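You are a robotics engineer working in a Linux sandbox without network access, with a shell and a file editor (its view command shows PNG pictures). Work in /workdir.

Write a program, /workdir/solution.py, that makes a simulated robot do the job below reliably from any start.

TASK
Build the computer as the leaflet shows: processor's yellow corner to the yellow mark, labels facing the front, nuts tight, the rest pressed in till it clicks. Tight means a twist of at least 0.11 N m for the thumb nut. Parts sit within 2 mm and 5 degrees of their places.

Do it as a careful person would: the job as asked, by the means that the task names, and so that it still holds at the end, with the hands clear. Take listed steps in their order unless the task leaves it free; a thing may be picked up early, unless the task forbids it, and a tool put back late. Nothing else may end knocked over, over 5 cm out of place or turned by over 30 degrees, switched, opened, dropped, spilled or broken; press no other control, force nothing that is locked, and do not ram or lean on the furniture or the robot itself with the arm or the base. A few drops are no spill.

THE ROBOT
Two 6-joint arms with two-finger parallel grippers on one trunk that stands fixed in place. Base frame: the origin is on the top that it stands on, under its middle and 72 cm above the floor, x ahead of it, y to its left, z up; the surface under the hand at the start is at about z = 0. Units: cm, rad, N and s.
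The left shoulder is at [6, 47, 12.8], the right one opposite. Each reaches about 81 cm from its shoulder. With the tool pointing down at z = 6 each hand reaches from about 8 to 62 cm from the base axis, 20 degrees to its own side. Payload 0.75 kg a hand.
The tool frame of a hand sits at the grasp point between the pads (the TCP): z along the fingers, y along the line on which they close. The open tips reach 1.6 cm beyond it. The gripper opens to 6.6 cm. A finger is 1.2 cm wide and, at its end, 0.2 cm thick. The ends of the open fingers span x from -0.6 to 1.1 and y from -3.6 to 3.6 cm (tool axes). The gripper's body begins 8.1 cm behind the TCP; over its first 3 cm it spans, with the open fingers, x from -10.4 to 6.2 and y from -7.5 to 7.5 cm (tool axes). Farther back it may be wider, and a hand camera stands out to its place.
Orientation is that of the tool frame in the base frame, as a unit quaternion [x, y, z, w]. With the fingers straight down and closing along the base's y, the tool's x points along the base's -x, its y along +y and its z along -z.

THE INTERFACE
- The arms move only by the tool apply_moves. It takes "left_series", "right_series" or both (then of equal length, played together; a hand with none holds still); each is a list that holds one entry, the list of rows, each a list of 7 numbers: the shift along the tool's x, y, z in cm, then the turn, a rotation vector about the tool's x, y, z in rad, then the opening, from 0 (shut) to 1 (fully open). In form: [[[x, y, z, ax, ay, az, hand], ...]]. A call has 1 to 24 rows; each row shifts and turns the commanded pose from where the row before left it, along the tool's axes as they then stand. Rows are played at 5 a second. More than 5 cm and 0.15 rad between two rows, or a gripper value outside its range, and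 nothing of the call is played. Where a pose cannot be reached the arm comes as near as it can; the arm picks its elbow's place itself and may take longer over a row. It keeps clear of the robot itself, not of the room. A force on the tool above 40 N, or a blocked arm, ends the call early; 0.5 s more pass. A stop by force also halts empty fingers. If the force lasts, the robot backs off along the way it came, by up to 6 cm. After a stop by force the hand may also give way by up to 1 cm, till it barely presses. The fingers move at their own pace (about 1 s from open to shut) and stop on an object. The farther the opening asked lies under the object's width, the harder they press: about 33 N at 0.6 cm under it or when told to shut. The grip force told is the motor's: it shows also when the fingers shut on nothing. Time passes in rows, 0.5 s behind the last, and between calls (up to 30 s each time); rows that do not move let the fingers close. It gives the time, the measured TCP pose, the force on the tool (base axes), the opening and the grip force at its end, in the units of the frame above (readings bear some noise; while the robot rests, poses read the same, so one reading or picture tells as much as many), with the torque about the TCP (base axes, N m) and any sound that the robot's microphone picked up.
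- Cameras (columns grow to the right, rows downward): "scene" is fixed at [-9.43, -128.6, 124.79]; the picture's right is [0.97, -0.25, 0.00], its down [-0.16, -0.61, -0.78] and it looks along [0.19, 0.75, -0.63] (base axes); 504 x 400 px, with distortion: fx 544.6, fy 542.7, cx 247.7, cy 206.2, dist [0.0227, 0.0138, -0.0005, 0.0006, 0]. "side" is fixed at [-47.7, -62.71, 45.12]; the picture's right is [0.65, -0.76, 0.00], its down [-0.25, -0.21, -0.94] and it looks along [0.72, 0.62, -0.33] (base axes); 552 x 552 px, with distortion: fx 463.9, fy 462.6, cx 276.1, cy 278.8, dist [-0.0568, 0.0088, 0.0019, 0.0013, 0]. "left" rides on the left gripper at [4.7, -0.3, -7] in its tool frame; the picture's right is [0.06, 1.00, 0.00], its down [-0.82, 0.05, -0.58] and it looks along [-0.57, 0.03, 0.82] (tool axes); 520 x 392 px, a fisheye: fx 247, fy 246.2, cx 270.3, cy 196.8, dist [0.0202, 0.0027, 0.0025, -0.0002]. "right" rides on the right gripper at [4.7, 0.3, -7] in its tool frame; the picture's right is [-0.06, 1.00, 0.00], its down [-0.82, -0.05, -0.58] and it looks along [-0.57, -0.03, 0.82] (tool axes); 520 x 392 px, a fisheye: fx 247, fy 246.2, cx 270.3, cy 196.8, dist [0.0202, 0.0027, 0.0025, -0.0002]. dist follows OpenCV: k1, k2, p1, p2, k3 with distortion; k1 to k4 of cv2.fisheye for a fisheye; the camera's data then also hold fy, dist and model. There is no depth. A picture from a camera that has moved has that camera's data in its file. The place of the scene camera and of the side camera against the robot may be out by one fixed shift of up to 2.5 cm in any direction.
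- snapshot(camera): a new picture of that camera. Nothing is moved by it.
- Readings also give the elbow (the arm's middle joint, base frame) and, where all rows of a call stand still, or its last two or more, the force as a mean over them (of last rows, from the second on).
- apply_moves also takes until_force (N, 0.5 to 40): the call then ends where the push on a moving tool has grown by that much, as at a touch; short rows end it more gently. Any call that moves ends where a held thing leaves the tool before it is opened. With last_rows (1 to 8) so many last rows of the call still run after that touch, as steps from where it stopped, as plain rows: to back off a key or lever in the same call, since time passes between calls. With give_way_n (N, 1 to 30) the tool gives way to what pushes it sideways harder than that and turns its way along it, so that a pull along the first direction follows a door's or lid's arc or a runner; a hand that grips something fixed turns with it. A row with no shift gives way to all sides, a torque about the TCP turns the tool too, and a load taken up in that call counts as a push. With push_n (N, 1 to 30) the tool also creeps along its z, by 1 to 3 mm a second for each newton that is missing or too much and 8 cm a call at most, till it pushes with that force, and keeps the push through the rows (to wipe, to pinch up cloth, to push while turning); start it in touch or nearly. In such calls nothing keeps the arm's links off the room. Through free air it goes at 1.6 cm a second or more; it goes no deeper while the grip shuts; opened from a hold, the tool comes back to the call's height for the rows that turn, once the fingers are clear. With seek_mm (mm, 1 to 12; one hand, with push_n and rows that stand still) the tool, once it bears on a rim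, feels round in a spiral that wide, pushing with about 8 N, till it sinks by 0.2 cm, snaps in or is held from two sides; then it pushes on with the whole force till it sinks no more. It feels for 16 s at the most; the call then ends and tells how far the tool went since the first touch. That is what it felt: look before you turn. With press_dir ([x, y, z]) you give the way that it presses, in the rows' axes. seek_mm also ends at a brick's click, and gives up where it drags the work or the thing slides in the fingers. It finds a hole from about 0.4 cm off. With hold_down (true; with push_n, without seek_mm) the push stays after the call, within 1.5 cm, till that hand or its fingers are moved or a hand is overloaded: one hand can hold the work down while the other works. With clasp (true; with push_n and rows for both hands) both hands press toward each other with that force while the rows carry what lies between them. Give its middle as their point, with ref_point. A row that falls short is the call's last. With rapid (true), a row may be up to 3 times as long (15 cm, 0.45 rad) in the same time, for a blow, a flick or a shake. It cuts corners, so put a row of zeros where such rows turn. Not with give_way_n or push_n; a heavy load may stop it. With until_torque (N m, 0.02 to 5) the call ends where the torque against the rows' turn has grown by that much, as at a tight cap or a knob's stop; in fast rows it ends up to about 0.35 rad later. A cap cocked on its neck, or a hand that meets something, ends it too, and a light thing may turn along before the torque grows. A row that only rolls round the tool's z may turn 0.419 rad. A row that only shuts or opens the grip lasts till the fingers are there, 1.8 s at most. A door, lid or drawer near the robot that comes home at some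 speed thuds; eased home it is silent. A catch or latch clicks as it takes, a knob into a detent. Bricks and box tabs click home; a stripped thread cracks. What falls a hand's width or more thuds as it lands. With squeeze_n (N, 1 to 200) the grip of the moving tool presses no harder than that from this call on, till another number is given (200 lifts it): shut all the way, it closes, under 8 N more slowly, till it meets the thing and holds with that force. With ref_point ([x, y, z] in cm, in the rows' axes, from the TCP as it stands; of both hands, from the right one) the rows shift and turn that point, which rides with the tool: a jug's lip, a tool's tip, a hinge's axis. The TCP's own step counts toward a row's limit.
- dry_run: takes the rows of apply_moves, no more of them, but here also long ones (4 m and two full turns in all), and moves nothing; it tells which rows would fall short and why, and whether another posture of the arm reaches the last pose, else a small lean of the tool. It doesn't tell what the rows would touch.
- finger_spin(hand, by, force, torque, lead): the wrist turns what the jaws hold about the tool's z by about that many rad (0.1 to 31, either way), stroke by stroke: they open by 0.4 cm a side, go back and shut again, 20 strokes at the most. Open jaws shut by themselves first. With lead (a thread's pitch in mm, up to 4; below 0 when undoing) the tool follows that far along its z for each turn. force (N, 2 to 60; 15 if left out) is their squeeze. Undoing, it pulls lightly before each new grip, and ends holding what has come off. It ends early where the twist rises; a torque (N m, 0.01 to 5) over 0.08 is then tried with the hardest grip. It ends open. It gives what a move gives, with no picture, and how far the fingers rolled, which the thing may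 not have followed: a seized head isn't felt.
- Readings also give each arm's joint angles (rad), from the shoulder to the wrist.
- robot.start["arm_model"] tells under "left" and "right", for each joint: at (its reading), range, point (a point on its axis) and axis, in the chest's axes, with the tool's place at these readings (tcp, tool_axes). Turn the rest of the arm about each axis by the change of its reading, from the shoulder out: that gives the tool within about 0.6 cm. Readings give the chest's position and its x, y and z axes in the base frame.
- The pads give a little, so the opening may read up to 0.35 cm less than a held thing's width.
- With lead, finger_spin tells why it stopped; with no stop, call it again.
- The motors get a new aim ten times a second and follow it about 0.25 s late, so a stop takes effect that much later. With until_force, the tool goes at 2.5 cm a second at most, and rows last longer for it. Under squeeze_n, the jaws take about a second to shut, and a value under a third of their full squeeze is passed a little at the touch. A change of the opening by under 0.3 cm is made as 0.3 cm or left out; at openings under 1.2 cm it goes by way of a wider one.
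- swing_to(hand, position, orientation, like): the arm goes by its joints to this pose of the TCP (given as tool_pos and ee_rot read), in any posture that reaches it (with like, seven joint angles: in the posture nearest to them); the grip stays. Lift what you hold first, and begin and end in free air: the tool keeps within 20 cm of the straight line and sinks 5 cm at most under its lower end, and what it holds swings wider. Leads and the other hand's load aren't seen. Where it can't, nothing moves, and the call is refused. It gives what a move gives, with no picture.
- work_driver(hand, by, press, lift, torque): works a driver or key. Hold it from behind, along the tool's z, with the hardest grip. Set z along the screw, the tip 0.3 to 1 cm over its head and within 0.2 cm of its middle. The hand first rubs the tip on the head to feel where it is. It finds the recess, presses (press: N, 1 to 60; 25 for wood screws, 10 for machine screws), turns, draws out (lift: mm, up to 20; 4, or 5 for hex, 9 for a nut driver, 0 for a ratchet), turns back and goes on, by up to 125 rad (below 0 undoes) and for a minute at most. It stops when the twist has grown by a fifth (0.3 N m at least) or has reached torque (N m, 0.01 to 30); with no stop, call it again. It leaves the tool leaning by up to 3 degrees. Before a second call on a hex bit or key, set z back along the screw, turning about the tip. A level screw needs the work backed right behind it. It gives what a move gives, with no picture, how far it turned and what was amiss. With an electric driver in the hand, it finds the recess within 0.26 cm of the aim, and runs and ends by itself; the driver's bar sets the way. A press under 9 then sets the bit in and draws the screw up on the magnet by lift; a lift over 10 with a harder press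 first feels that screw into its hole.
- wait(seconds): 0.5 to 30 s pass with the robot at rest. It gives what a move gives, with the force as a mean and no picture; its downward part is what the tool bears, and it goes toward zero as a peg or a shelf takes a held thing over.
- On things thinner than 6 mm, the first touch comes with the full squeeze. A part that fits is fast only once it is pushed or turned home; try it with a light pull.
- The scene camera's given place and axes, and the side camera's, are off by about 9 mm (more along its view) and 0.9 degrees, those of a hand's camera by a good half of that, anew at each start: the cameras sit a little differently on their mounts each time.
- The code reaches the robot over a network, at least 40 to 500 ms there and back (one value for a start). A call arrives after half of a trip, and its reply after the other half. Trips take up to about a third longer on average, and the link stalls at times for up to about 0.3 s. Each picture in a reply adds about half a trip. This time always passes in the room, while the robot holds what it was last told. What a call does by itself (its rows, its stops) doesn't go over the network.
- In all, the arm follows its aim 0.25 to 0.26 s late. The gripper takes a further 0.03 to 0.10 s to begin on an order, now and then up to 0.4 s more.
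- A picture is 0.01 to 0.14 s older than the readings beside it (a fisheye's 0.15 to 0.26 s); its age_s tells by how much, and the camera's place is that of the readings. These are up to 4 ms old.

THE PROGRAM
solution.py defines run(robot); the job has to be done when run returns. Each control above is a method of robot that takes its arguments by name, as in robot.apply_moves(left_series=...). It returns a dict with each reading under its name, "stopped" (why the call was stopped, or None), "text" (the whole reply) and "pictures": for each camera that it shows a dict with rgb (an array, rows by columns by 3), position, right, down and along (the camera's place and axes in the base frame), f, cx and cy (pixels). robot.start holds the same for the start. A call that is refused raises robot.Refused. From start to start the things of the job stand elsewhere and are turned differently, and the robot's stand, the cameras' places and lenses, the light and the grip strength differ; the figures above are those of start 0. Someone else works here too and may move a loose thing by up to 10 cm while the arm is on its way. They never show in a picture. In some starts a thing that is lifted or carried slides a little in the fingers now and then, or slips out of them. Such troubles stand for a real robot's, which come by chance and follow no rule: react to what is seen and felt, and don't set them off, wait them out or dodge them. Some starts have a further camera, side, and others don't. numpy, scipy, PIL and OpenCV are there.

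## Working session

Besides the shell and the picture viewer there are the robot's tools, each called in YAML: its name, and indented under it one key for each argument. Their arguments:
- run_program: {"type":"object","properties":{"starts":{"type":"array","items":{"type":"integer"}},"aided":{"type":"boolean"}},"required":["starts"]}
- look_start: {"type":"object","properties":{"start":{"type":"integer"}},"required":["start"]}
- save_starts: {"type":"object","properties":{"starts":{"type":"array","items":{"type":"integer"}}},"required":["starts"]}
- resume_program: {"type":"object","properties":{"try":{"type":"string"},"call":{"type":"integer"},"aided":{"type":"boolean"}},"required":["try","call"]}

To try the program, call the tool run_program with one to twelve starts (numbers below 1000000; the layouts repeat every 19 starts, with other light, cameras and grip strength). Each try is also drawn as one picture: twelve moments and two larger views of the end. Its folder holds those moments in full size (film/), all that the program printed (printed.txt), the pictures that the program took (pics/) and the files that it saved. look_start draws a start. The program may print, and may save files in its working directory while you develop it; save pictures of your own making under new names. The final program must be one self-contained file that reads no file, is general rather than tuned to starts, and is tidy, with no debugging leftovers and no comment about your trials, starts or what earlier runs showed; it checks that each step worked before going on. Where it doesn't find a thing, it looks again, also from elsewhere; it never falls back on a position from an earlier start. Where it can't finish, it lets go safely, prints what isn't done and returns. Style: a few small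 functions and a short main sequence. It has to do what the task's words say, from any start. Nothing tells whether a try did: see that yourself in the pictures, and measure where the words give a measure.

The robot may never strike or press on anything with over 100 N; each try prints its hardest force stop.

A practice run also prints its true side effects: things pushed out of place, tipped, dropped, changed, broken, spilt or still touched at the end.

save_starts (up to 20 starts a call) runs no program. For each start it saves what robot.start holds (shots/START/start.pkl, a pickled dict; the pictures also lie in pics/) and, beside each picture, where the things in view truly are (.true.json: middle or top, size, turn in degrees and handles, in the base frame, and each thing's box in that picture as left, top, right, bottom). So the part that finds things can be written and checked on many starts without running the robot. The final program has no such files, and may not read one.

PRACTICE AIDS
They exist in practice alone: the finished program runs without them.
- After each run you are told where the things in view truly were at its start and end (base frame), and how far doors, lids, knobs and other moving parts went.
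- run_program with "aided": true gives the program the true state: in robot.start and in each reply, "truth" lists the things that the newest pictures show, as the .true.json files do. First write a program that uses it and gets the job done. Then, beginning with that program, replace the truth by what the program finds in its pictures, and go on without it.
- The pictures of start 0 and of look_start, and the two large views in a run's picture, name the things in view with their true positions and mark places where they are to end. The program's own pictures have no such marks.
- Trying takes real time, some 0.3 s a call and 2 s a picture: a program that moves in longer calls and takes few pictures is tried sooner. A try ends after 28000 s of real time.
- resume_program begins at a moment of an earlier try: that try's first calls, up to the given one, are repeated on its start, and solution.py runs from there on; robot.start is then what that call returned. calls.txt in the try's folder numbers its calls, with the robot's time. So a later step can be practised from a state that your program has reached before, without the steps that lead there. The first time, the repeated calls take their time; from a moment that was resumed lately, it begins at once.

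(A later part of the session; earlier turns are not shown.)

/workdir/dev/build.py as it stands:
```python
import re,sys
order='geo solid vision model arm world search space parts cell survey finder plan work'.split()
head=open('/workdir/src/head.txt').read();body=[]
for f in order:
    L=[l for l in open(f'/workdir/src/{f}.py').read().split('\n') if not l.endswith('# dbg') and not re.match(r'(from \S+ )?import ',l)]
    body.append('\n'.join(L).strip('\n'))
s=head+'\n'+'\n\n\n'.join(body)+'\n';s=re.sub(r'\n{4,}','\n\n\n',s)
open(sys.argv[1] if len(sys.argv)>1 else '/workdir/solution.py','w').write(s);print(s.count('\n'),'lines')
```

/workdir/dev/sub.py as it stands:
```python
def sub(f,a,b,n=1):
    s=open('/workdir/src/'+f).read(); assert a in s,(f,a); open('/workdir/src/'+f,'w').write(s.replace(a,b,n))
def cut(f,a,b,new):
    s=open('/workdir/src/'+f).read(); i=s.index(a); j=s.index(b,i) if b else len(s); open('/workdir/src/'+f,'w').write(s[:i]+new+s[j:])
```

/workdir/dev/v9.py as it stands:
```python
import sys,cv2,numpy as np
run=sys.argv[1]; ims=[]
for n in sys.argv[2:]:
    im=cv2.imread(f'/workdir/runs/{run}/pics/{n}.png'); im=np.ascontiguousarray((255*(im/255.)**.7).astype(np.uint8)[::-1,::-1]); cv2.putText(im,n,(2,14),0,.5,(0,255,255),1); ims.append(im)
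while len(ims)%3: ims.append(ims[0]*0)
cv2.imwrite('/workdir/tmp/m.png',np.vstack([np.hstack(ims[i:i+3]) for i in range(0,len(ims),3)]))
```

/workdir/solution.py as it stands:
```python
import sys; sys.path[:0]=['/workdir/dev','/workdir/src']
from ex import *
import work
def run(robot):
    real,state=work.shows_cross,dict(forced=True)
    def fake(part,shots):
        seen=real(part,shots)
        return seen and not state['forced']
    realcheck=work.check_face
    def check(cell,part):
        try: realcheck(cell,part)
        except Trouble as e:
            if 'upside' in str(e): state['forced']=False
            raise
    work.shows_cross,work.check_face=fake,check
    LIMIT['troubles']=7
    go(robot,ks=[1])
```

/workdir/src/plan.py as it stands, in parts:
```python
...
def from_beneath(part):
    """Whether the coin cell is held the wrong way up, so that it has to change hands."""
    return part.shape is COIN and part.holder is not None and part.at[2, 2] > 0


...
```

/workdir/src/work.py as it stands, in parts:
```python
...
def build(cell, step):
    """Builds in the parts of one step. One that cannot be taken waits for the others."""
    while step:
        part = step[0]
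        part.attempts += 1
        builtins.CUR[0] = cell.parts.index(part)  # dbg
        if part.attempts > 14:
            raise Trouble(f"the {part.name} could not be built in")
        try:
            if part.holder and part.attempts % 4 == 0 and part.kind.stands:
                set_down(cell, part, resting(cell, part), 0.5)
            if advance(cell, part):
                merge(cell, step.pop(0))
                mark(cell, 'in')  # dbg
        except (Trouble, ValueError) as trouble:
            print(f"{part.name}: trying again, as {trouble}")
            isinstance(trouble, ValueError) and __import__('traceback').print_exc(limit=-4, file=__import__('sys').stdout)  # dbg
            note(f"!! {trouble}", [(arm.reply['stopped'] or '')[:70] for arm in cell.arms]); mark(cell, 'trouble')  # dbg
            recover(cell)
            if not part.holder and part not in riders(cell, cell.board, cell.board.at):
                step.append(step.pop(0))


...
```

run_program:
  starts: [210,77,110,23]

```text
start 210: the program ran to its end; ended at 718 s after 403 calls; force stops 0; side effects: none; picture: runs/076_start210/film.png
truly, at the start (base frame, cm): processor middle [28.3, -19.8, 1.5], turned -13.0 degrees; heat sink middle [49.9, -27.0, 1.8], turned 70.0 degrees; thumb nut middle [34.4, -18.1, 2.6], turned -93.0 degrees; thumb nut middle [34.2, -21.6, 2.6], turned -93.0 degrees; thumb nut middle [34.0, -25.1, 2.6], turned -93.0 degrees; thumb nut middle [33.8, -28.6, 2.6], turned -93.0 degrees; cooling fan middle [24.6, -32.6, 1.4], turned -4.0 degrees; memory stick middle [34.8, 34.8, 2.3], turned -12.0 degrees; memory stick middle [33.9, 30.4, 2.3], turned -12.0 degrees; graphics card middle [36.9, 44.7, 4.1], turned -102.0 degrees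; network card middle [47.6, 27.6, 0.6], turned 128.0 degrees; disk drive middle [37.6, -32.8, 5.6], turned -93.0 degrees; disk drive middle [42.2, -33.0, 5.6], turned -93.0 degrees; coin cell middle [27.9, -24.5, 1.5], turned -93.0 degrees; beeper middle [14.5, -32.9, 0.6], turned -143.0 degrees; mainboard frame middle [33.8, 4.0, 2.5], turned -90.0 degrees
truly, at the end (base frame, cm): processor middle [28.3, -19.8, 1.5], turned -13.0 degrees; heat sink middle [49.9, -27.0, 1.8], turned 70.0 degrees; thumb nut middle [34.4, -18.1, 2.6], turned -93.0 degrees; thumb nut middle [34.2, -21.6, 2.6], turned -93.0 degrees; thumb nut middle [34.0, -25.1, 2.6], turned -93.0 degrees; thumb nut middle [33.8, -28.6, 2.6], turned -93.0 degrees; cooling fan middle [24.6, -32.6, 1.4], turned -4.0 degrees; memory stick middle [34.8, 34.8, 2.3], turned -12.0 degrees; memory stick middle [33.9, 30.4, 2.3], turned -12.0 degrees; graphics card middle [36.9, 44.7, 4.1], turned -102.0 degrees; network card middle [47.6, 27.6, 0.6], turned 128.0 degrees; disk drive middle [37.6, -32.8, 5.6], turned -93.0 degrees; disk drive middle [42.2, -33.0, 5.6], turned -93.0 degrees; coin cell middle [27.2, 16.7, 2.4], turned 107.0 degrees; beeper middle [14.5, -32.9, 0.6], turned -143.0 degrees; card holder middle [35.4, 37.5, 1.3], turned -102.0 degrees
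unseen []
coin cell: trying again, as the left arm was stopped: stopped in row 5 (left hand): the held thing left the tool; the commanded pose is now the measured one
coin cell: trying again, as the coin cell is upside down
coin cell: trying again, as the coin cell is upside down
real 413

start 77: the program ran to its end; ended at 988 s after 526 calls; force stops 0; side effects: none; picture: runs/076_start77/film.png
truly, at the start (base frame, cm): processor middle [28.3, -19.8, 1.5], turned -13.0 degrees; heat sink middle [49.9, -27.0, 1.8], turned 70.0 degrees; thumb nut middle [34.4, -18.1, 2.6], turned -93.0 degrees; thumb nut middle [34.2, -21.6, 2.6], turned -93.0 degrees; thumb nut middle [34.0, -25.1, 2.6], turned -93.0 degrees; thumb nut middle [33.8, -28.6, 2.6], turned -93.0 degrees; cooling fan middle [24.6, -32.6, 1.4], turned -4.0 degrees; memory stick middle [34.8, 34.8, 2.3], turned -12.0 degrees; memory stick middle [33.9, 30.4, 2.3], turned -12.0 degrees; graphics card middle [36.9, 44.7, 4.1], turned -102.0 degrees; network card middle [47.6, 27.6, 0.6], turned 128.0 degrees; disk drive middle [37.6, -32.8, 5.6], turned -93.0 degrees; disk drive middle [42.2, -33.0, 5.6], turned -93.0 degrees; coin cell middle [27.9, -24.5, 1.5], turned -93.0 degrees; beeper middle [14.5, -32.9, 0.6], turned -143.0 degrees; mainboard frame middle [33.8, 4.0, 2.5], turned -90.0 degrees
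truly, at the end (base frame, cm): processor middle [28.3, -19.8, 1.5], turned -13.0 degrees; heat sink middle [49.9, -27.0, 1.8], turned 70.0 degrees; thumb nut middle [34.4, -18.1, 2.6], turned -93.0 degrees; thumb nut middle [34.2, -21.6, 2.6], turned -93.0 degrees; thumb nut middle [34.0, -25.1, 2.6], turned -93.0 degrees; thumb nut middle [33.8, -28.6, 2.6], turned -93.0 degrees; cooling fan middle [24.6, -32.6, 1.4], turned -4.0 degrees; memory stick middle [34.8, 34.8, 2.3], turned -12.0 degrees; memory stick middle [33.9, 30.4, 2.3], turned -12.0 degrees; graphics card middle [36.9, 44.7, 4.1], turned -102.0 degrees; network card middle [47.6, 27.6, 0.6], turned 128.0 degrees; disk drive middle [37.6, -32.8, 5.6], turned -93.0 degrees; disk drive middle [42.2, -33.0, 5.6], turned -93.0 degrees; coin cell middle [27.2, 16.7, 2.4], turned -173.0 degrees; beeper middle [14.5, -32.9, 0.6], turned -143.0 degrees; card holder middle [35.4, 37.5, 1.3], turned -102.0 degrees
unseen []
coin cell: trying again, as the left arm was stopped: stopped in row 5 (left hand): the held thing left the tool; the commanded pose is now the measured one
coin cell: trying again, as the left arm was stopped: stopped in row 8 (left hand): the held thing left the tool; the commanded pose is now the measured one
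coin cell: trying again, as the coin cell is upside down
coin cell: trying again, as the coin cell is upside down
real 584

start 110: the program ran to its end; ended at 692 s after 330 calls; force stops 0; side effects: none; picture: runs/076_start110/film.png
truly, at the start (base frame, cm): processor middle [21.1, -24.5, 1.5], turned -12.0 degrees; heat sink middle [51.8, -32.7, 1.7], turned 179.0 degrees; thumb nut middle [27.2, -22.6, 2.6], turned -92.0 degrees; thumb nut middle [27.1, -26.1, 2.6], turned -92.0 degrees; thumb nut middle [27.0, -29.6, 2.6], turned -92.0 degrees; thumb nut middle [25.6, -41.8, 1.5], turned -152.0 degrees; cooling fan middle [39.0, -24.0, 1.4], turned 1.0 degrees; memory stick middle [29.5, 30.8, 2.3], turned 9.0 degrees; memory stick middle [30.2, 26.3, 2.3], turned 9.0 degrees; graphics card middle [28.0, 40.8, 4.1], turned -81.0 degrees; network card middle [52.8, 23.7, 0.4], turned -122.0 degrees; disk drive middle [30.8, -37.2, 5.6], turned -92.0 degrees; disk drive middle [35.4, -37.4, 5.6], turned -92.0 degrees; coin cell middle [20.9, -29.3, 1.5], turned -92.0 degrees; beeper middle [5.5, -9.0, 0.6], turned 59.0 degrees; mainboard frame middle [28.8, -1.0, 2.5], turned -90.0 degrees
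truly, at the end (base frame, cm): processor middle [21.1, -24.5, 1.5], turned -12.0 degrees; heat sink middle [51.8, -32.7, 1.7], turned 179.0 degrees; thumb nut middle [27.2, -22.6, 2.6], turned -92.0 degrees; thumb nut middle [27.1, -26.1, 2.6], turned -92.0 degrees; thumb nut middle [27.0, -29.6, 2.6], turned -92.0 degrees; thumb nut middle [25.6, -41.8, 1.5], turned -152.0 degrees; cooling fan middle [39.0, -24.0, 1.4], turned 1.0 degrees; memory stick middle [29.5, 30.8, 2.3], turned 9.0 degrees; memory stick middle [30.2, 26.3, 2.3], turned 9.0 degrees; graphics card middle [28.0, 40.8, 4.1], turned -81.0 degrees; network card middle [52.8, 23.7, 0.4], turned -122.0 degrees; disk drive middle [30.8, -37.2, 5.6], turned -92.0 degrees; disk drive middle [35.4, -37.4, 5.6], turned -92.0 degrees; coin cell middle [22.2, 11.7, 2.4], turned -43.0 degrees; beeper middle [5.5, -9.0, 0.6], turned 59.0 degrees; card holder middle [29.1, 33.5, 1.3], turned -81.0 degrees
unseen []
coin cell: trying again, as the coin cell is upside down
coin cell: trying again, as the coin cell is upside down
coin cell: trying again, as no free way for the left arm
real 426

start 23: the program ran to its end; ended at 750 s after 388 calls; force stops 0; side effects: none; picture: runs/076_start23/film.png
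truly, at the start (base frame, cm): processor middle [25.0, -20.4, 1.5], turned -7.0 degrees; heat sink middle [28.4, -40.3, 1.8], turned -95.0 degrees; thumb nut middle [30.9, -18.0, 2.6], turned -87.0 degrees; thumb nut middle [31.1, -21.5, 2.6], turned -87.0 degrees; thumb nut middle [31.3, -25.0, 2.6], turned -87.0 degrees; thumb nut middle [31.5, -28.5, 2.6], turned -87.0 degrees; cooling fan middle [12.4, -19.4, 0.8], turned -57.0 degrees; memory stick middle [25.0, 35.6, 2.3], turned -23.0 degrees; memory stick middle [23.3, 31.4, 2.3], turned -23.0 degrees; graphics card middle [29.0, 44.9, 4.1], turned -113.0 degrees; network card middle [38.0, 36.5, 0.6], turned 26.0 degrees; disk drive middle [35.7, -32.3, 5.6], turned -87.0 degrees; disk drive middle [40.3, -32.0, 5.6], turned -87.0 degrees; coin cell middle [25.2, -25.2, 1.5], turned -87.0 degrees; beeper middle [49.1, -34.6, 0.6], turned 21.0 degrees; mainboard frame middle [33.8, 4.0, 2.5], turned -90.0 degrees
truly, at the end (base frame, cm): processor middle [25.0, -20.4, 1.5], turned -7.0 degrees; heat sink middle [28.4, -40.3, 1.8], turned -95.0 degrees; thumb nut middle [30.9, -18.0, 2.6], turned -87.0 degrees; thumb nut middle [31.1, -21.5, 2.6], turned -87.0 degrees; thumb nut middle [31.3, -25.0, 2.6], turned -87.0 degrees; thumb nut middle [31.5, -28.5, 2.6], turned -87.0 degrees; cooling fan middle [12.4, -19.4, 0.8], turned -57.0 degrees; memory stick middle [25.0, 35.6, 2.3], turned -23.0 degrees; memory stick middle [23.3, 31.4, 2.3], turned -23.0 degrees; graphics card middle [29.0, 44.9, 4.1], turned -113.0 degrees; network card middle [38.0, 36.5, 0.6], turned 26.0 degrees; disk drive middle [35.7, -32.3, 5.6], turned -87.0 degrees; disk drive middle [40.3, -32.0, 5.6], turned -87.0 degrees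; coin cell middle [27.2, 16.7, 2.4], turned -163.0 degrees; beeper middle [49.1, -34.6, 0.6], turned 21.0 degrees; card holder middle [26.1, 38.1, 1.3], turned -113.0 degrees
unseen []
coin cell: trying again, as the coin cell is upside down
coin cell: trying again, as the coin cell is upside down
real 445
```

```bash
cd /workdir; for s in 210 77 110 23; do echo "== $s"; awk '/coin cell [lr]+ /{p=1} p' runs/076_start$s/log.txt | grep -v "carrier\|refined" | cut -c1-230 | tr -s ' ' | awk '/^ cross/{printf "%s",$0;next} {print}'; done
```

```text
== 210
coin cell r 3.0 tilt 0 relay
 straddle 0.68 [ 0.05 0.03 -0.11] held 48 56 [ 0. 0.03 -0.09] [-0.93 -0.04 0.01]
coin cell l 11.6 tilt 0 
 straddle -0.08 [ 0.05 -0.07 0.25] 0N [ 0.01 -0. 0.28] 0N [-0.03 0.05 0.19] 4N [-0.01 0.03 0.2 ] 
 held 40 47 [-0.01 0.05 0.05] [-1.8 -0.01 0. ]
 ## ['stopped in row 5 (left hand): the held thing left the tool; the commanded pose is now the measured one'] [25.21 10.01 9.29] [-1.1 0.27 1.68 0.01 1.16 0.51]
 ## off left [-1.86 -6.52 3.62] [0. 0. 0. 0. 0. 0.]
!! the left arm was stopped: stopped in row 5 (left hand): the held thing left the tool; the commanded pose is now the measured one ['stopped in row 5 (left hand): the held thing left the tool; the comman', '']
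@trouble1 140
 merits [-1, -1, -1]
coin cell l 11.1 tilt 0 
 straddle -0.07 [ 0.04 -0. 0.17] 0N [-0.14 -0.04 0.19] 0N [-0.14 -0.04 0.19] 4N [-0.13 -0.06 0.2 ] 
 held 35 49 [-0.01 -0.05 0.12] [-1.36 0.05 -0. ]
 lined 1 [ 0.01 0.06 -0.05] [-0.5 -0.1 -0. ]
 cross [1.4 2.05] cross [2.23] cross [1.72] cross [1.34] cross [1.49] cross [1.67] cross [1.38] cross [1.36]!! the coin cell is upside down ['', '']
@trouble1b 233
 merits [10, 14, 30]
coin cell l 11.0 tilt 0 
 straddle -0.06 [-0.01 0. 0.28] 0N [0.06 0.04 0.3 ] 0N [0.02 0.03 0.13] 0N [0.03 0.03 0.12] 4N [0.03 0.02 0.12] 
 held 40 43 [-0.01 0.11 0.08] [-1.9 0. -0.01]
 lined 1 [ 0.01 -0. 0.09] [-0.9 0. 0.2]
 cross [1.63 1.43] cross [1.56] cross [1.31] cross [1.58] cross [1.25] cross [2.06] cross [1.26] cross [1.47]!! the coin cell is upside down ['', '']
@trouble1c 303
 held 41 44 [0.08 0.01 0.33] [126.41 126.47 0.42]
coin cell lr 8.4 tilt 0 relay
 held 2 40 [0.07 0.02 0.35] [126.55 126.59 0.11]
 held 3 43 [0.08 0.01 0.34] [126.37 126.41 0.48]
 held 14 34 [-0. 0.02 -0.11] [0.06 0.01 0.01]
coin cell l 11.9 tilt 0 
 straddle -0.07 [-0.02 -0.01 0.09] 0N [ 0.05 -0.09 0.33] 4N [ 0.04 -0.07 0.2 ] 4N [ 0.04 -0.07 0.2 ] 
 held 39 46 [-0.01 -0.02 0.07] [-1.67 -0.01 0. ]
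 lined 1 [0.02 0.03 0. ] [-0.6 -0.2 0.2]
 cross [10.72 8.39]@over1 382
 entered [0.01 0.04 0.26]
@let1 386
 0N [-0.02 -0.04 0.2 ] 4N [-0.01 -0.03 0.18] 8N [-0.06 -0.02 0.06] CLICK 
@in1 401
== 77
coin cell r 3.0 tilt 0 relay
 straddle 0.41 [ 0.01 -0.07 -0.16] held 44 54 [ 0. -0.01 -0.14] [-0.51 -0.01 -0.02]
coin cell l 11.3 tilt 0 
 straddle -0.07 [ 0.06 -0.06 0.17] 0N [0.06 0.03 0.15] 0N [ 0.12 -0.17 0.14] 4N [ 0.12 -0.15 0.14] 
 held 41 48 [-0.01 -0.08 0.08] [-0.96 0.04 0.01]
 lined 2 [-0.01 0.03 0.03] [-0.1 -0. -0. ]
 cross [4.34 6.21] ## ['stopped in row 5 (left hand): the held thing left the tool; the commanded pose is now the measured one'] [24.17 4.53 9.12] [-1.17 0.6 1.17 0. 1.61 0.42]
 ## off left [2.95 3.36 1.12] [0. 0. 0. 0. 0. 0.]
!! the left arm was stopped: stopped in row 5 (left hand): the held thing left the tool; the commanded pose is now the measured one ['stopped in row 5 (left hand): the held thing left the tool; the comman', '']
@trouble1 155
 merits [-1, 0, -1]
coin cell l 11.2 tilt 0 
 straddle -0.07 [ 0.04 -0.06 0.23] 0N [ 0.05 -0.03 0.27] 0N [ 0.06 -0.02 0.26] 4N [ 0.06 -0.03 0.27] 
 held 40 45 [-0.01 0.15 0.09] [-1.61 0.02 -0.01]
 lined 2 [-0.03 0.03 0.13] [ 0.3 -0.2 0.4]
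 cross [3.03 1.52] ## ['stopped in row 8 (left hand): the held thing left the tool; the commanded pose is now the measured one'] [27.38 12.48 10.24] [-1.05 0.23 1.71 0.07 1.19 -0.18]
 ## off left [ 5.81 15.61 1.89] [0. 0. 0. 0. 0. 0.]
!! the left arm was stopped: stopped in row 8 (left hand): the held thing left the tool; the commanded pose is now the measured one ['stopped in row 8 (left hand): the held thing left the tool; the comman', '']
@trouble1b 230
 merits [-1, -1, -1]
 merits [-42, 68, 78]
 seen [ 2.87 -0.01 0.16]
coin cell l 7.1 tilt 0 
 straddle 0.01 [-0.01 -0.07 0.02] held 35 47 [-0.01 0.06 0.03] [-1.11 0.04 0. ]
 lined 1 [ 0.01 -0.03 -0.02] [-0. 0. -0.2]
 cross [10.51 15.96] cross [9.21] cross [10.89] cross [8.35] cross [14.87] cross [11.86] cross [9.17] cross [5.92]!! the coin cell is upside down ['', '']
@trouble1c 306
 held 49 53 [ 0.08 -0. 0.27] [-126.14 -126.17 0.86]
coin cell lr 8.4 tilt 0 relay
 held 10 24 [0.09 0. 0.27] [-126.09 -126.12 1.05]
 held 10 35 [ 0. -0.14 0.01] [ 0.21 -0.01 -0. ]
coin cell l 11.6 tilt 0 
 straddle -0.07 [0. 0.05 0.17] 0N [ 0.03 -0.04 0.26] 0N [ 0.03 -0.05 0.26] 4N [ 0.04 -0.06 0.25] 
 held 44 46 [-0. 0.23 0.1 ] [-1.37 0.01 -0. ]
 lined 3 [ 0.03 -0.02 0.13] [-0.5 -0.1 -0. ]
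 cross [1.59 1.3 ] cross [1.76] cross [1.48] cross [1.28] cross [1.37] held 27 46 [-0. 0.25 0.12] [-1.55 -0.02 -0.01]
 cross [1.46] cross [1.62] cross [1.89]!! the coin cell is upside down ['', '']
@trouble1d 423
 held 40 43 [0.24 0.01 0.29] [-126.59 -126.56 0.28]
coin cell lr 8.7 tilt 0 relay
 held 2 40 [0.24 0.01 0.28] [126.63 126.61 -0.14]
 held 3 38 [0.25 0.01 0.27] [-126.55 -126.51 0.4 ]
 held 3 41 [-0.01 -0.1 -0.11] [ 0.05 -0.01 0.01]
coin cell l 11.2 tilt 0 
 straddle -0.07 [0.01 0.01 0.36] 0N [ 0.04 -0.21 0.55] 4N [-0.02 0.1 0.22] 4N [-0.04 0.08 0.2 ] 
 held 37 44 [-0.01 0.02 0.15] [-1.64 0.01 0.01]
 lined 1 [-0.02 0.05 0.01] [-0.1 0.1 -0.1]
 cross [14.06 10.69]@over1 507
 entered [-0.01 -0.05 0.23]
@let1 511
 0N [ 0.09 -0.21 0.22] 4N [ 0.08 -0.22 0.22] 8N [ 0.05 -0.2 0.11] CLICK 
@in1 524
== 110
coin cell r 12.9 tilt 10 
 straddle 0.61 [ 0.01 -0.08 -0.1 ] held 35 53 [ 0. 0.05 -0.08] [-0.77 0.01 0.01]
 lined 3 [-0.03 -0.03 -0.15] [-0.7 0. 0.1]
 cross [ 4.35 10.81] cross [2.23] cross [9.02] cross [4.52] cross [2.02] cross [2.02] cross [3.36] cross [6.83]!! the coin cell is upside down ['', '']
@trouble1 158
 held 20 23 [0.08 0.01 0.41] [-126.43 -126.48 0.28]
coin cell rl 12.2 tilt 0 
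 held 18 43 [ 0. -0.03 -0.06] [ 0.08 -0.01 -0.01]
 lined 1 [-0.02 -0.04 0.11] [-0.9 -0. 0.2]
 cross [1.41 1.68] cross [1.2] cross [1.86] cross [1.57] cross [1.48] cross [1.42] cross [1.36] cross [1.47]!! the coin cell is upside down ['', '']
@trouble1b 230
 held 48 57 [ 0.03 -0. 0.31] [-125.45 -125.5 2.49]
coin cell lr 17.9 tilt 10 
 slid? False 4 39 18 48 [ 0. 0.01 0.16 -0. -0.02 0. ]
 held 18 48 [ 0.01 -0. 0.18] [-126.29 -126.33 0.73]
 held 2 20 [-0. -0.13 -0.1 ] [-0.13 0.01 -0. ]
 held 34 57 [-0. -0.04 -0.01] [ 0.37 0.04 -0.01]
 lined 1 [-0.04 -0.04 0.02] [-0.1 0.2 -0.1]
 cross [ 5.04 10.75]@over1 278
 entered [ 0.09 -0.08 0.41] entered [ 0.1 -0.13 0.42] entered [ 0.11 -0.07 0.41] entered [ 0.11 -0.04 0.41]
@let1 304
!! no free way for the left arm ['', '']
@trouble1c 304
 seen [0.07 0.29 0.11]
 0N [-0.02 -0.18 0.23] 4N [-0.01 -0.17 0.23] 8N [-0.01 -0.16 0.21] 12N [-0.04 -0.13 0.12] CLICK 
@in1 327
== 23
coin cell r 2.9 tilt 0 relay
 straddle 0.74 [ 0.04 0.05 -0.09] held 42 59 [ 0.01 0.01 -0.11] [-0.76 -0.02 0.03]
coin cell l 11.0 tilt 0 
 straddle -0.06 [-0.04 -0.03 0.13] 0N [-0.05 -0.09 0.29] 4N [-0.04 -0.09 0.28] 
 held 43 57 [ 0.01 -0.11 0.02] [-1.07 -0.04 -0.01]
 lined 1 [ 0.02 -0.05 -0.03] [-0.4 0.1 -0.1]
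 cross [5.55 4. ] cross [3.46] cross [2.91] cross [10.04] cross [7.09] cross [8.55] cross [10.02] cross [6.06]!! the coin cell is upside down ['', '']
@trouble1 177
 held 46 62 [-0.11 -0.01 0.28] [-125.71 -125.68 1.88]
coin cell lr 8.5 tilt 0 relay
 held 17 45 [-0.12 0.02 0.29] [-125.67 -125.68 2.11]
 held 11 26 [-0.12 -0. 0.3 ] [-125.55 -125.52 2.26]
 held 2 13 [ 0. 0.08 -0.06] [-0.06 -0. -0. ]
coin cell l 11.5 tilt 0 
 straddle -0.07 [0.04 0.06 0.16] 0N [0.07 0.02 0.35] 4N [0.09 0.01 0.33] 
 held 40 52 [-0.01 -0.08 0.15] [-1.85 -0.01 -0.01]
 lined 2 [0.03 0.01 0.04] [ 0.4 -0. -0.4]
 cross [1.93 1.65] cross [1.69] cross [1.48] cross [1.64] cross [1.49] cross [1.62] cross [1.39] cross [1.37]!! the coin cell is upside down ['', '']
@trouble1b 283
 held 47 53 [-0.13 0.01 0.24] [125.56 125.66 1.95]
coin cell lr 8.5 tilt 0 relay
 held 20 28 [-0. 0.09 0.02] [ 0.09 0.02 -0.01]
coin cell l 10.4 tilt 0 
 straddle -0.04 [ 0.04 -0.04 0.31] 0N [-0.04 -0. 0.32] 0N [-0.02 -0.02 0.31] 4N [-0.02 -0.02 0.31] 
 held 45 53 [0. 0.05 0.13] [-0.83 -0.01 0. ]
 lined 2 [-0.03 -0.03 0.03] [-0. 0. -0.1]
 cross [12.07 8.23]@over1 367
 entered [0.03 0.04 0.28]
@let1 371
 0N [ 0.08 -0.04 0.2 ] 4N [ 0.08 -0.04 0.19] 8N [ 0.07 -0.03 0.07] CLICK 
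@in1 386
```

```bash
cd /workdir/dev; cat > e.py <<'E'
from sub import *
sub('work.py',"part.attempts % 4 == 0 and part.kind.stands:","part.attempts % 4 == 0 and part.kind.stands and not from_beneath(part):")
E
python e.py; python build.py; python chk.py; cp ../solution.py ../tmp/built077.py; diff ../tmp/built074.py ../solution.py
```

```text
2278 lines
unused ['run'] ['__builtins__', '__doc__', 'run']
twice []
1495a1496,1515
> def cross_contrast(shot, at):
>     """How far a cross of light or dark lines stands out from the grain on the coin cell's top, if the cell is at this pose."""
>     grid = np.mgrid[-14:15, -14:15, 0:1].reshape(3, 29, 29).T * 0.05 + COIN.high * Z
>     contrasts = []
>     for angle in range(0, 90, 6):
>         arms, pixels = [], shot.lens.project(carry(inv(shot.camera()[0]) @ at @ turn(2, angle), grid))
>         face = np.log(cv2.remap(shot.rgb.mean(-1), pixels, None, cv2.INTER_CUBIC).clip(1))
>         for along, size in enumerate(((1, 5), (5, 1))):
>             smooth = cv2.blur(face, size)
>             ridges = smooth - (np.roll(smooth, 2, 1 - along) + np.roll(smooth, -2, 1 - along)) / 2
>             arms += [np.roll(ridges, out, along)[7:-7, 7:-7] for out in (-4, 4)]
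>         contrasts.append(np.maximum(np.min(arms, 0), -np.max(arms, 0)).max() / (np.median(np.abs(arms)) + 0.002))
>     return max(contrasts)
> 
> 
> def shows_cross(part, shots):
>     """Whether the camera of the hand that holds the coin cell has seen the cross on its top."""
>     return any(cross_contrast(shot, part.place(shot)[0]) > 3.4 for shot in shots if shot.side == part.holder.side)
> 
> 
1504a1525,1529
> def from_beneath(part):
>     """Whether the coin cell is held the wrong way up, so that it has to change hands."""
>     return part.shape is COIN and part.holder is not None and part.at[2, 2] > 0
> 
> 
1572c1597
<     if min(np.min(first[arm] + last[arm] + 2 * costs) for arm in cell.arms) < 10 or part.shape.high.max() < 3:
---
>     if min(np.min(first[arm] + last[arm] + 2 * costs) for arm in cell.arms) < 10 or (part.shape.high.max() < 3 and not from_beneath(part)):
1628c1653
<     if lean < (60 if part.shape in (BEEPER, PROCESSOR, FAN) else 135):
---
>     if part.shape is COIN or lean < (60 if part.shape in (BEEPER, PROCESSOR, FAN) else 135):
1930c1955
<     """Brings a held part right over its seat (in the board's frame), watched by both cameras."""
---
>     """Brings a held part right over its seat (in the board's frame), watched by both cameras; gives their last shots."""
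1942a1968,1980
>     return shots
> 
> 
> def check_face(cell, part):
>     """Turns the held coin cell in the light till its cross is seen; if none is, notes that it is held from beneath."""
>     arm = part.holder
>     cell.clear_away(cell.other(arm))
>     for q in cell.viewpoints(arm, bench(cell, part)[None, :3, 3], 14, 19, None, 7, 45):
>         cell.go(arm, q)
>         if shows_cross(part, measure_held(cell, part, [arm])):
>             return
>     hold(arm, part, part.at @ shift(z=COIN.high[2]) @ DOWN @ turn(2, 90), 0.1)
>     raise Trouble("the coin cell is upside down")
1988c2026,2029
<     line_up(cell, part, seat, planned)
---
>     shots = line_up(cell, part, seat, planned)
>     if part.shape is COIN and not shows_cross(part, part.proofs + shots):
>         check_face(cell, part)
>         line_up(cell, part, seat, planned)
2025a2067,2068
>     if not arm.clicked:
>         print(f"{part.name}: pressed, but no click was heard")
2175c2218
<             if part.holder and part.attempts % 4 == 0 and part.kind.stands:
---
>             if part.holder and part.attempts % 4 == 0 and part.kind.stands and not from_beneath(part):
```

run_program:
  starts: [213,214,215,223]

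```text
start 213: the program ran to its end; ended at 3077 s after 1602 calls; force stops 0; side effects: none; picture: runs/077_start213/film.png
truly, at the start (base frame, cm): processor middle [25.0, -20.4, 1.5], turned -7.0 degrees; heat sink middle [28.4, -40.3, 1.8], turned -95.0 degrees; thumb nut middle [30.9, -18.0, 2.6], turned -87.0 degrees; thumb nut middle [31.1, -21.5, 2.6], turned -87.0 degrees; thumb nut middle [31.3, -25.0, 2.6], turned -87.0 degrees; thumb nut middle [31.5, -28.5, 2.6], turned -87.0 degrees; cooling fan middle [12.4, -19.4, 0.8], turned -57.0 degrees; memory stick middle [25.0, 35.5, 2.3], turned -23.0 degrees; memory stick middle [23.3, 31.4, 2.3], turned -23.0 degrees; graphics card middle [29.0, 44.9, 4.1], turned -113.0 degrees; network card middle [38.0, 36.5, 0.6], turned 26.0 degrees; disk drive middle [35.7, -32.3, 5.6], turned -87.0 degrees; disk drive middle [40.3, -32.0, 5.6], turned -87.0 degrees; coin cell middle [25.2, -25.2, 1.5], turned -87.0 degrees; beeper middle [49.0, -34.6, 0.6], turned 21.0 degrees; mainboard frame middle [33.8, 4.0, 2.5], turned -90.0 degrees
truly, at the end (base frame, cm): processor middle [35.5, 4.7, 2.5], turned 90.0 degrees; heat sink middle [35.7, 4.7, 4.4], turned -90.0 degrees; thumb nut middle [38.6, 9.4, 5.3], turned -88.0 degrees; thumb nut middle [32.5, 0.0, 5.3], turned -61.0 degrees; thumb nut middle [32.6, 9.4, 5.3], turned 26.0 degrees; thumb nut middle [38.5, 0.0, 5.3], turned -8.0 degrees; cooling fan middle [35.7, 4.7, 6.5], turned 90.0 degrees; memory stick middle [25.9, 5.1, 3.9], turned -90.0 degrees; memory stick middle [28.1, 5.1, 3.9], turned -90.0 degrees; graphics card middle [35.8, 14.4, 5.9], turned -90.0 degrees; network card middle [39.5, 18.3, 5.5], turned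 -90.0 degrees; disk drive middle [29.7, -7.0, 6.6], turned -90.0 degrees; disk drive middle [37.7, -7.0, 6.6], turned -90.0 degrees; coin cell middle [27.2, 16.7, 2.4], turned -89.0 degrees; beeper middle [25.8, 13.7, 2.6], turned -146.0 degrees; card holder middle [26.1, 38.2, 1.3], turned -113.0 degrees
processor: trying again, as the left arm was stopped: stopped in row 13 (left hand): the held thing left the tool; the commanded pose is now the measured one
All parts are built in.

start 214: the program ran to its end; ended at 2684 s after 1575 calls; force stops 0; side effects: none; picture: runs/077_start214/film.png
truly, at the start (base frame, cm): processor middle [27.3, -19.5, 1.5], turned -10.0 degrees; heat sink middle [54.2, -30.0, 1.7], turned 116.0 degrees; thumb nut middle [33.9, -16.3, 1.5], turned -114.0 degrees; thumb nut middle [33.3, -21.0, 2.6], turned -90.0 degrees; thumb nut middle [33.3, -24.5, 2.6], turned -90.0 degrees; thumb nut middle [33.3, -28.0, 2.6], turned -90.0 degrees; cooling fan middle [6.8, -22.0, 0.8], turned -74.0 degrees; memory stick middle [36.5, 33.9, 2.3], turned -5.0 degrees; memory stick middle [36.2, 29.4, 2.3], turned -5.0 degrees; graphics card middle [37.3, 44.0, 4.1], turned -95.0 degrees; network card middle [48.5, 41.7, 0.8], turned 44.0 degrees; disk drive middle [37.3, -32.0, 5.6], turned -90.0 degrees; disk drive middle [41.9, -32.0, 5.6], turned -90.0 degrees; coin cell middle [27.2, -24.3, 1.5], turned -90.0 degrees; beeper middle [17.1, 3.7, 0.6], turned -113.0 degrees; mainboard frame middle [33.8, 4.0, 2.5], turned -90.0 degrees
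truly, at the end (base frame, cm): processor middle [35.5, 4.7, 2.5], turned -90.0 degrees; heat sink middle [35.5, 4.7, 4.4], turned 90.0 degrees; thumb nut middle [38.5, 9.4, 5.3], turned -85.0 degrees; thumb nut middle [32.5, 0.0, 5.3], turned -173.0 degrees; thumb nut middle [32.5, 9.4, 5.3], turned 74.0 degrees; thumb nut middle [38.5, 0.0, 5.3], turned -93.0 degrees; cooling fan middle [35.5, 4.7, 6.5], turned 91.0 degrees; memory stick middle [25.9, 5.1, 3.9], turned -90.0 degrees; memory stick middle [28.0, 5.1, 4.0], turned -90.0 degrees; graphics card middle [35.7, 14.5, 5.9], turned -90.0 degrees; network card middle [39.4, 18.4, 5.5], turned -90.0 degrees; disk drive middle [29.7, -7.0, 6.6], turned -90.0 degrees; disk drive middle [37.7, -7.0, 6.6], turned -90.0 degrees; coin cell middle [27.1, 16.7, 2.4], turned -47.0 degrees; beeper middle [25.7, 13.7, 2.6], turned -84.0 degrees; card holder middle [36.7, 36.8, 1.3], turned -95.0 degrees
All parts are built in.

start 215: the program ran to its end; ended at 3182 s after 1602 calls; force stops 0; side effects: none; picture: runs/077_start215/film.png
truly, at the start (base frame, cm): processor middle [22.3, -24.5, 1.5], turned -10.0 degrees; heat sink middle [20.5, -47.3, 1.7], turned -179.0 degrees; thumb nut middle [28.3, -22.5, 2.6], turned -90.0 degrees; thumb nut middle [28.3, -26.0, 2.6], turned -90.0 degrees; thumb nut middle [28.3, -29.5, 2.6], turned -90.0 degrees; thumb nut middle [26.3, -39.7, 1.5], turned -125.0 degrees; cooling fan middle [51.1, -35.3, 0.8], turned 138.0 degrees; memory stick middle [28.0, 27.3, 2.3], turned 16.0 degrees; memory stick middle [29.2, 23.0, 2.3], turned 16.0 degrees; graphics card middle [25.3, 37.1, 4.1], turned -74.0 degrees; network card middle [45.4,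 24.2, 0.4], turned -76.0 degrees; disk drive middle [32.3, -37.0, 5.6], turned -90.0 degrees; disk drive middle [36.9, -37.0, 5.6], turned -90.0 degrees; coin cell middle [22.2, -29.3, 1.5], turned -90.0 degrees; beeper middle [41.8, -37.1, 0.6], turned 91.0 degrees; mainboard frame middle [28.8, -1.0, 2.5], turned -90.0 degrees
truly, at the end (base frame, cm): processor middle [30.5, -0.2, 2.5], turned -90.0 degrees; heat sink middle [30.6, -0.3, 4.4], turned -90.0 degrees; thumb nut middle [33.5, 4.4, 5.3], turned 58.0 degrees; thumb nut middle [27.5, -5.0, 5.3], turned 41.0 degrees; thumb nut middle [27.5, 4.4, 5.3], turned 45.0 degrees; thumb nut middle [33.5, -5.0, 5.3], turned 67.0 degrees; cooling fan middle [30.6, -0.3, 6.5], turned 90.0 degrees; memory stick middle [20.9, 0.2, 3.9], turned -90.0 degrees; memory stick middle [23.1, 0.2, 3.9], turned -90.0 degrees; graphics card middle [30.7, 9.5, 5.9], turned -90.0 degrees; network card middle [34.5, 13.4, 5.5], turned -90.0 degrees; disk drive middle [24.7, -12.0, 6.6], turned -90.0 degrees; disk drive middle [32.7, -12.0, 6.6], turned -90.0 degrees; coin cell middle [22.1, 11.8, 2.4], turned 164.0 degrees; beeper middle [20.7, 8.8, 2.6], turned 57.0 degrees; card holder middle [27.1, 30.3, 1.3], turned -75.0 degrees
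coin cell: trying again, as no free way for the left arm
heat sink: trying again, as the heat sink has slid in the fingers
heat sink: trying again, as no way to hold the heat sink
heat sink: trying again, as no way to hold the heat sink
heat sink: trying again, as the heat sink is not where it was
All parts are built in.

start 223: the program ran to its end; ended at 3350 s after 1630 calls; force stops 0; side effects: none; picture: runs/077_start223/film.png
truly, at the start (base frame, cm): processor middle [23.1, -21.8, 1.5], turned -1.0 degrees; heat sink middle [53.3, -38.7, 1.7], turned 47.0 degrees; thumb nut middle [28.7, -17.2, 1.5], turned 155.0 degrees; thumb nut middle [29.3, -22.3, 2.6], turned -81.0 degrees; thumb nut middle [29.8, -25.8, 2.6], turned -81.0 degrees; thumb nut middle [30.4, -29.2, 2.6], turned -81.0 degrees; cooling fan middle [25.5, -36.6, 1.4], turned -22.0 degrees; memory stick middle [30.1, 35.5, 2.3], turned 25.0 degrees; memory stick middle [32.0, 31.4, 2.3], turned 25.0 degrees; graphics card middle [25.9, 44.7, 4.1], turned -65.0 degrees; network card middle [28.5, 40.5, 3.7], turned -65.0 degrees; disk drive middle [34.9, -32.6, 5.6], turned -81.0 degrees; disk drive middle [39.5, -31.8, 5.6], turned -81.0 degrees; coin cell middle [23.8, -26.5, 1.5], turned -81.0 degrees; beeper middle [16.3, -2.4, 0.6], turned 178.0 degrees; mainboard frame middle [33.8, 4.0, 2.5], turned -90.0 degrees
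truly, at the end (base frame, cm): processor middle [35.4, 4.9, 2.5], turned -90.0 degrees; heat sink middle [35.5, 4.9, 4.4], turned 90.0 degrees; thumb nut middle [38.4, 9.6, 5.3], turned -24.0 degrees; thumb nut middle [32.4, 0.2, 5.3], turned 77.0 degrees; thumb nut middle [32.4, 9.6, 5.3], turned 26.0 degrees; thumb nut middle [38.4, 0.2, 5.3], turned -26.0 degrees; cooling fan middle [35.5, 4.9, 6.5], turned -90.0 degrees; memory stick middle [25.8, 5.3, 3.9], turned -90.0 degrees; memory stick middle [28.0, 5.3, 4.0], turned -90.0 degrees; graphics card middle [35.6, 14.6, 5.9], turned -90.0 degrees; network card middle [39.3, 18.5, 5.5], turned -90.0 degrees; disk drive middle [29.6, -6.8, 6.6], turned -90.0 degrees; disk drive middle [37.6, -6.8, 6.6], turned -90.0 degrees; coin cell middle [27.0, 16.9, 2.4], turned -145.0 degrees; beeper middle [25.6, 13.9, 2.6], turned -152.0 degrees; card holder middle [28.7, 38.2, 1.3], turned -66.0 degrees
thumb nut: trying again, as the thumb nut did not go in
thumb nut: trying again, as the thumb nut was missed
thumb nut: trying again, as the thumb nut was missed
drive: trying again, as the right hand was held up
All parts are built in.
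```

```bash
cd /workdir; ls runs/077_start213/pics | grep png | sort -n | sed 's/.png//' | awk -F_ '$1>190 && $1<560' | tr '\n' ' '
```

```text
192_left 193_right 199_left 200_right 213_left 227_right 231_right 236_right 244_right 255_right 258_right 264_left 280_left 284_left 285_right 289_left 290_right 299_left 312_right 315_right 320_right 328_right 337_right 340_right 347_left 356_left 361_left 365_left 368_left 371_left 375_left 381_right 384_right 387_right 391_left 394_left 401_left 416_left 421_left 422_right 427_left 428_right 434_left 435_right 441_left 442_right 455_left 459_left 464_right 467_right 471_right 481_right 486_left 487_right 494_left 495_right 498_left 499_right 516_left 519_left 524_right 527_right 530_right 534_right 537_right 540_right 544_right 550_right 
```

```bash
cd /workdir; python dev/v9.py 077_start213 328_right 347_left 356_left 361_left 391_left 394_left 401_left 416_left 421_left 441_left 455_left 459_left
```

```text
(no output)
```

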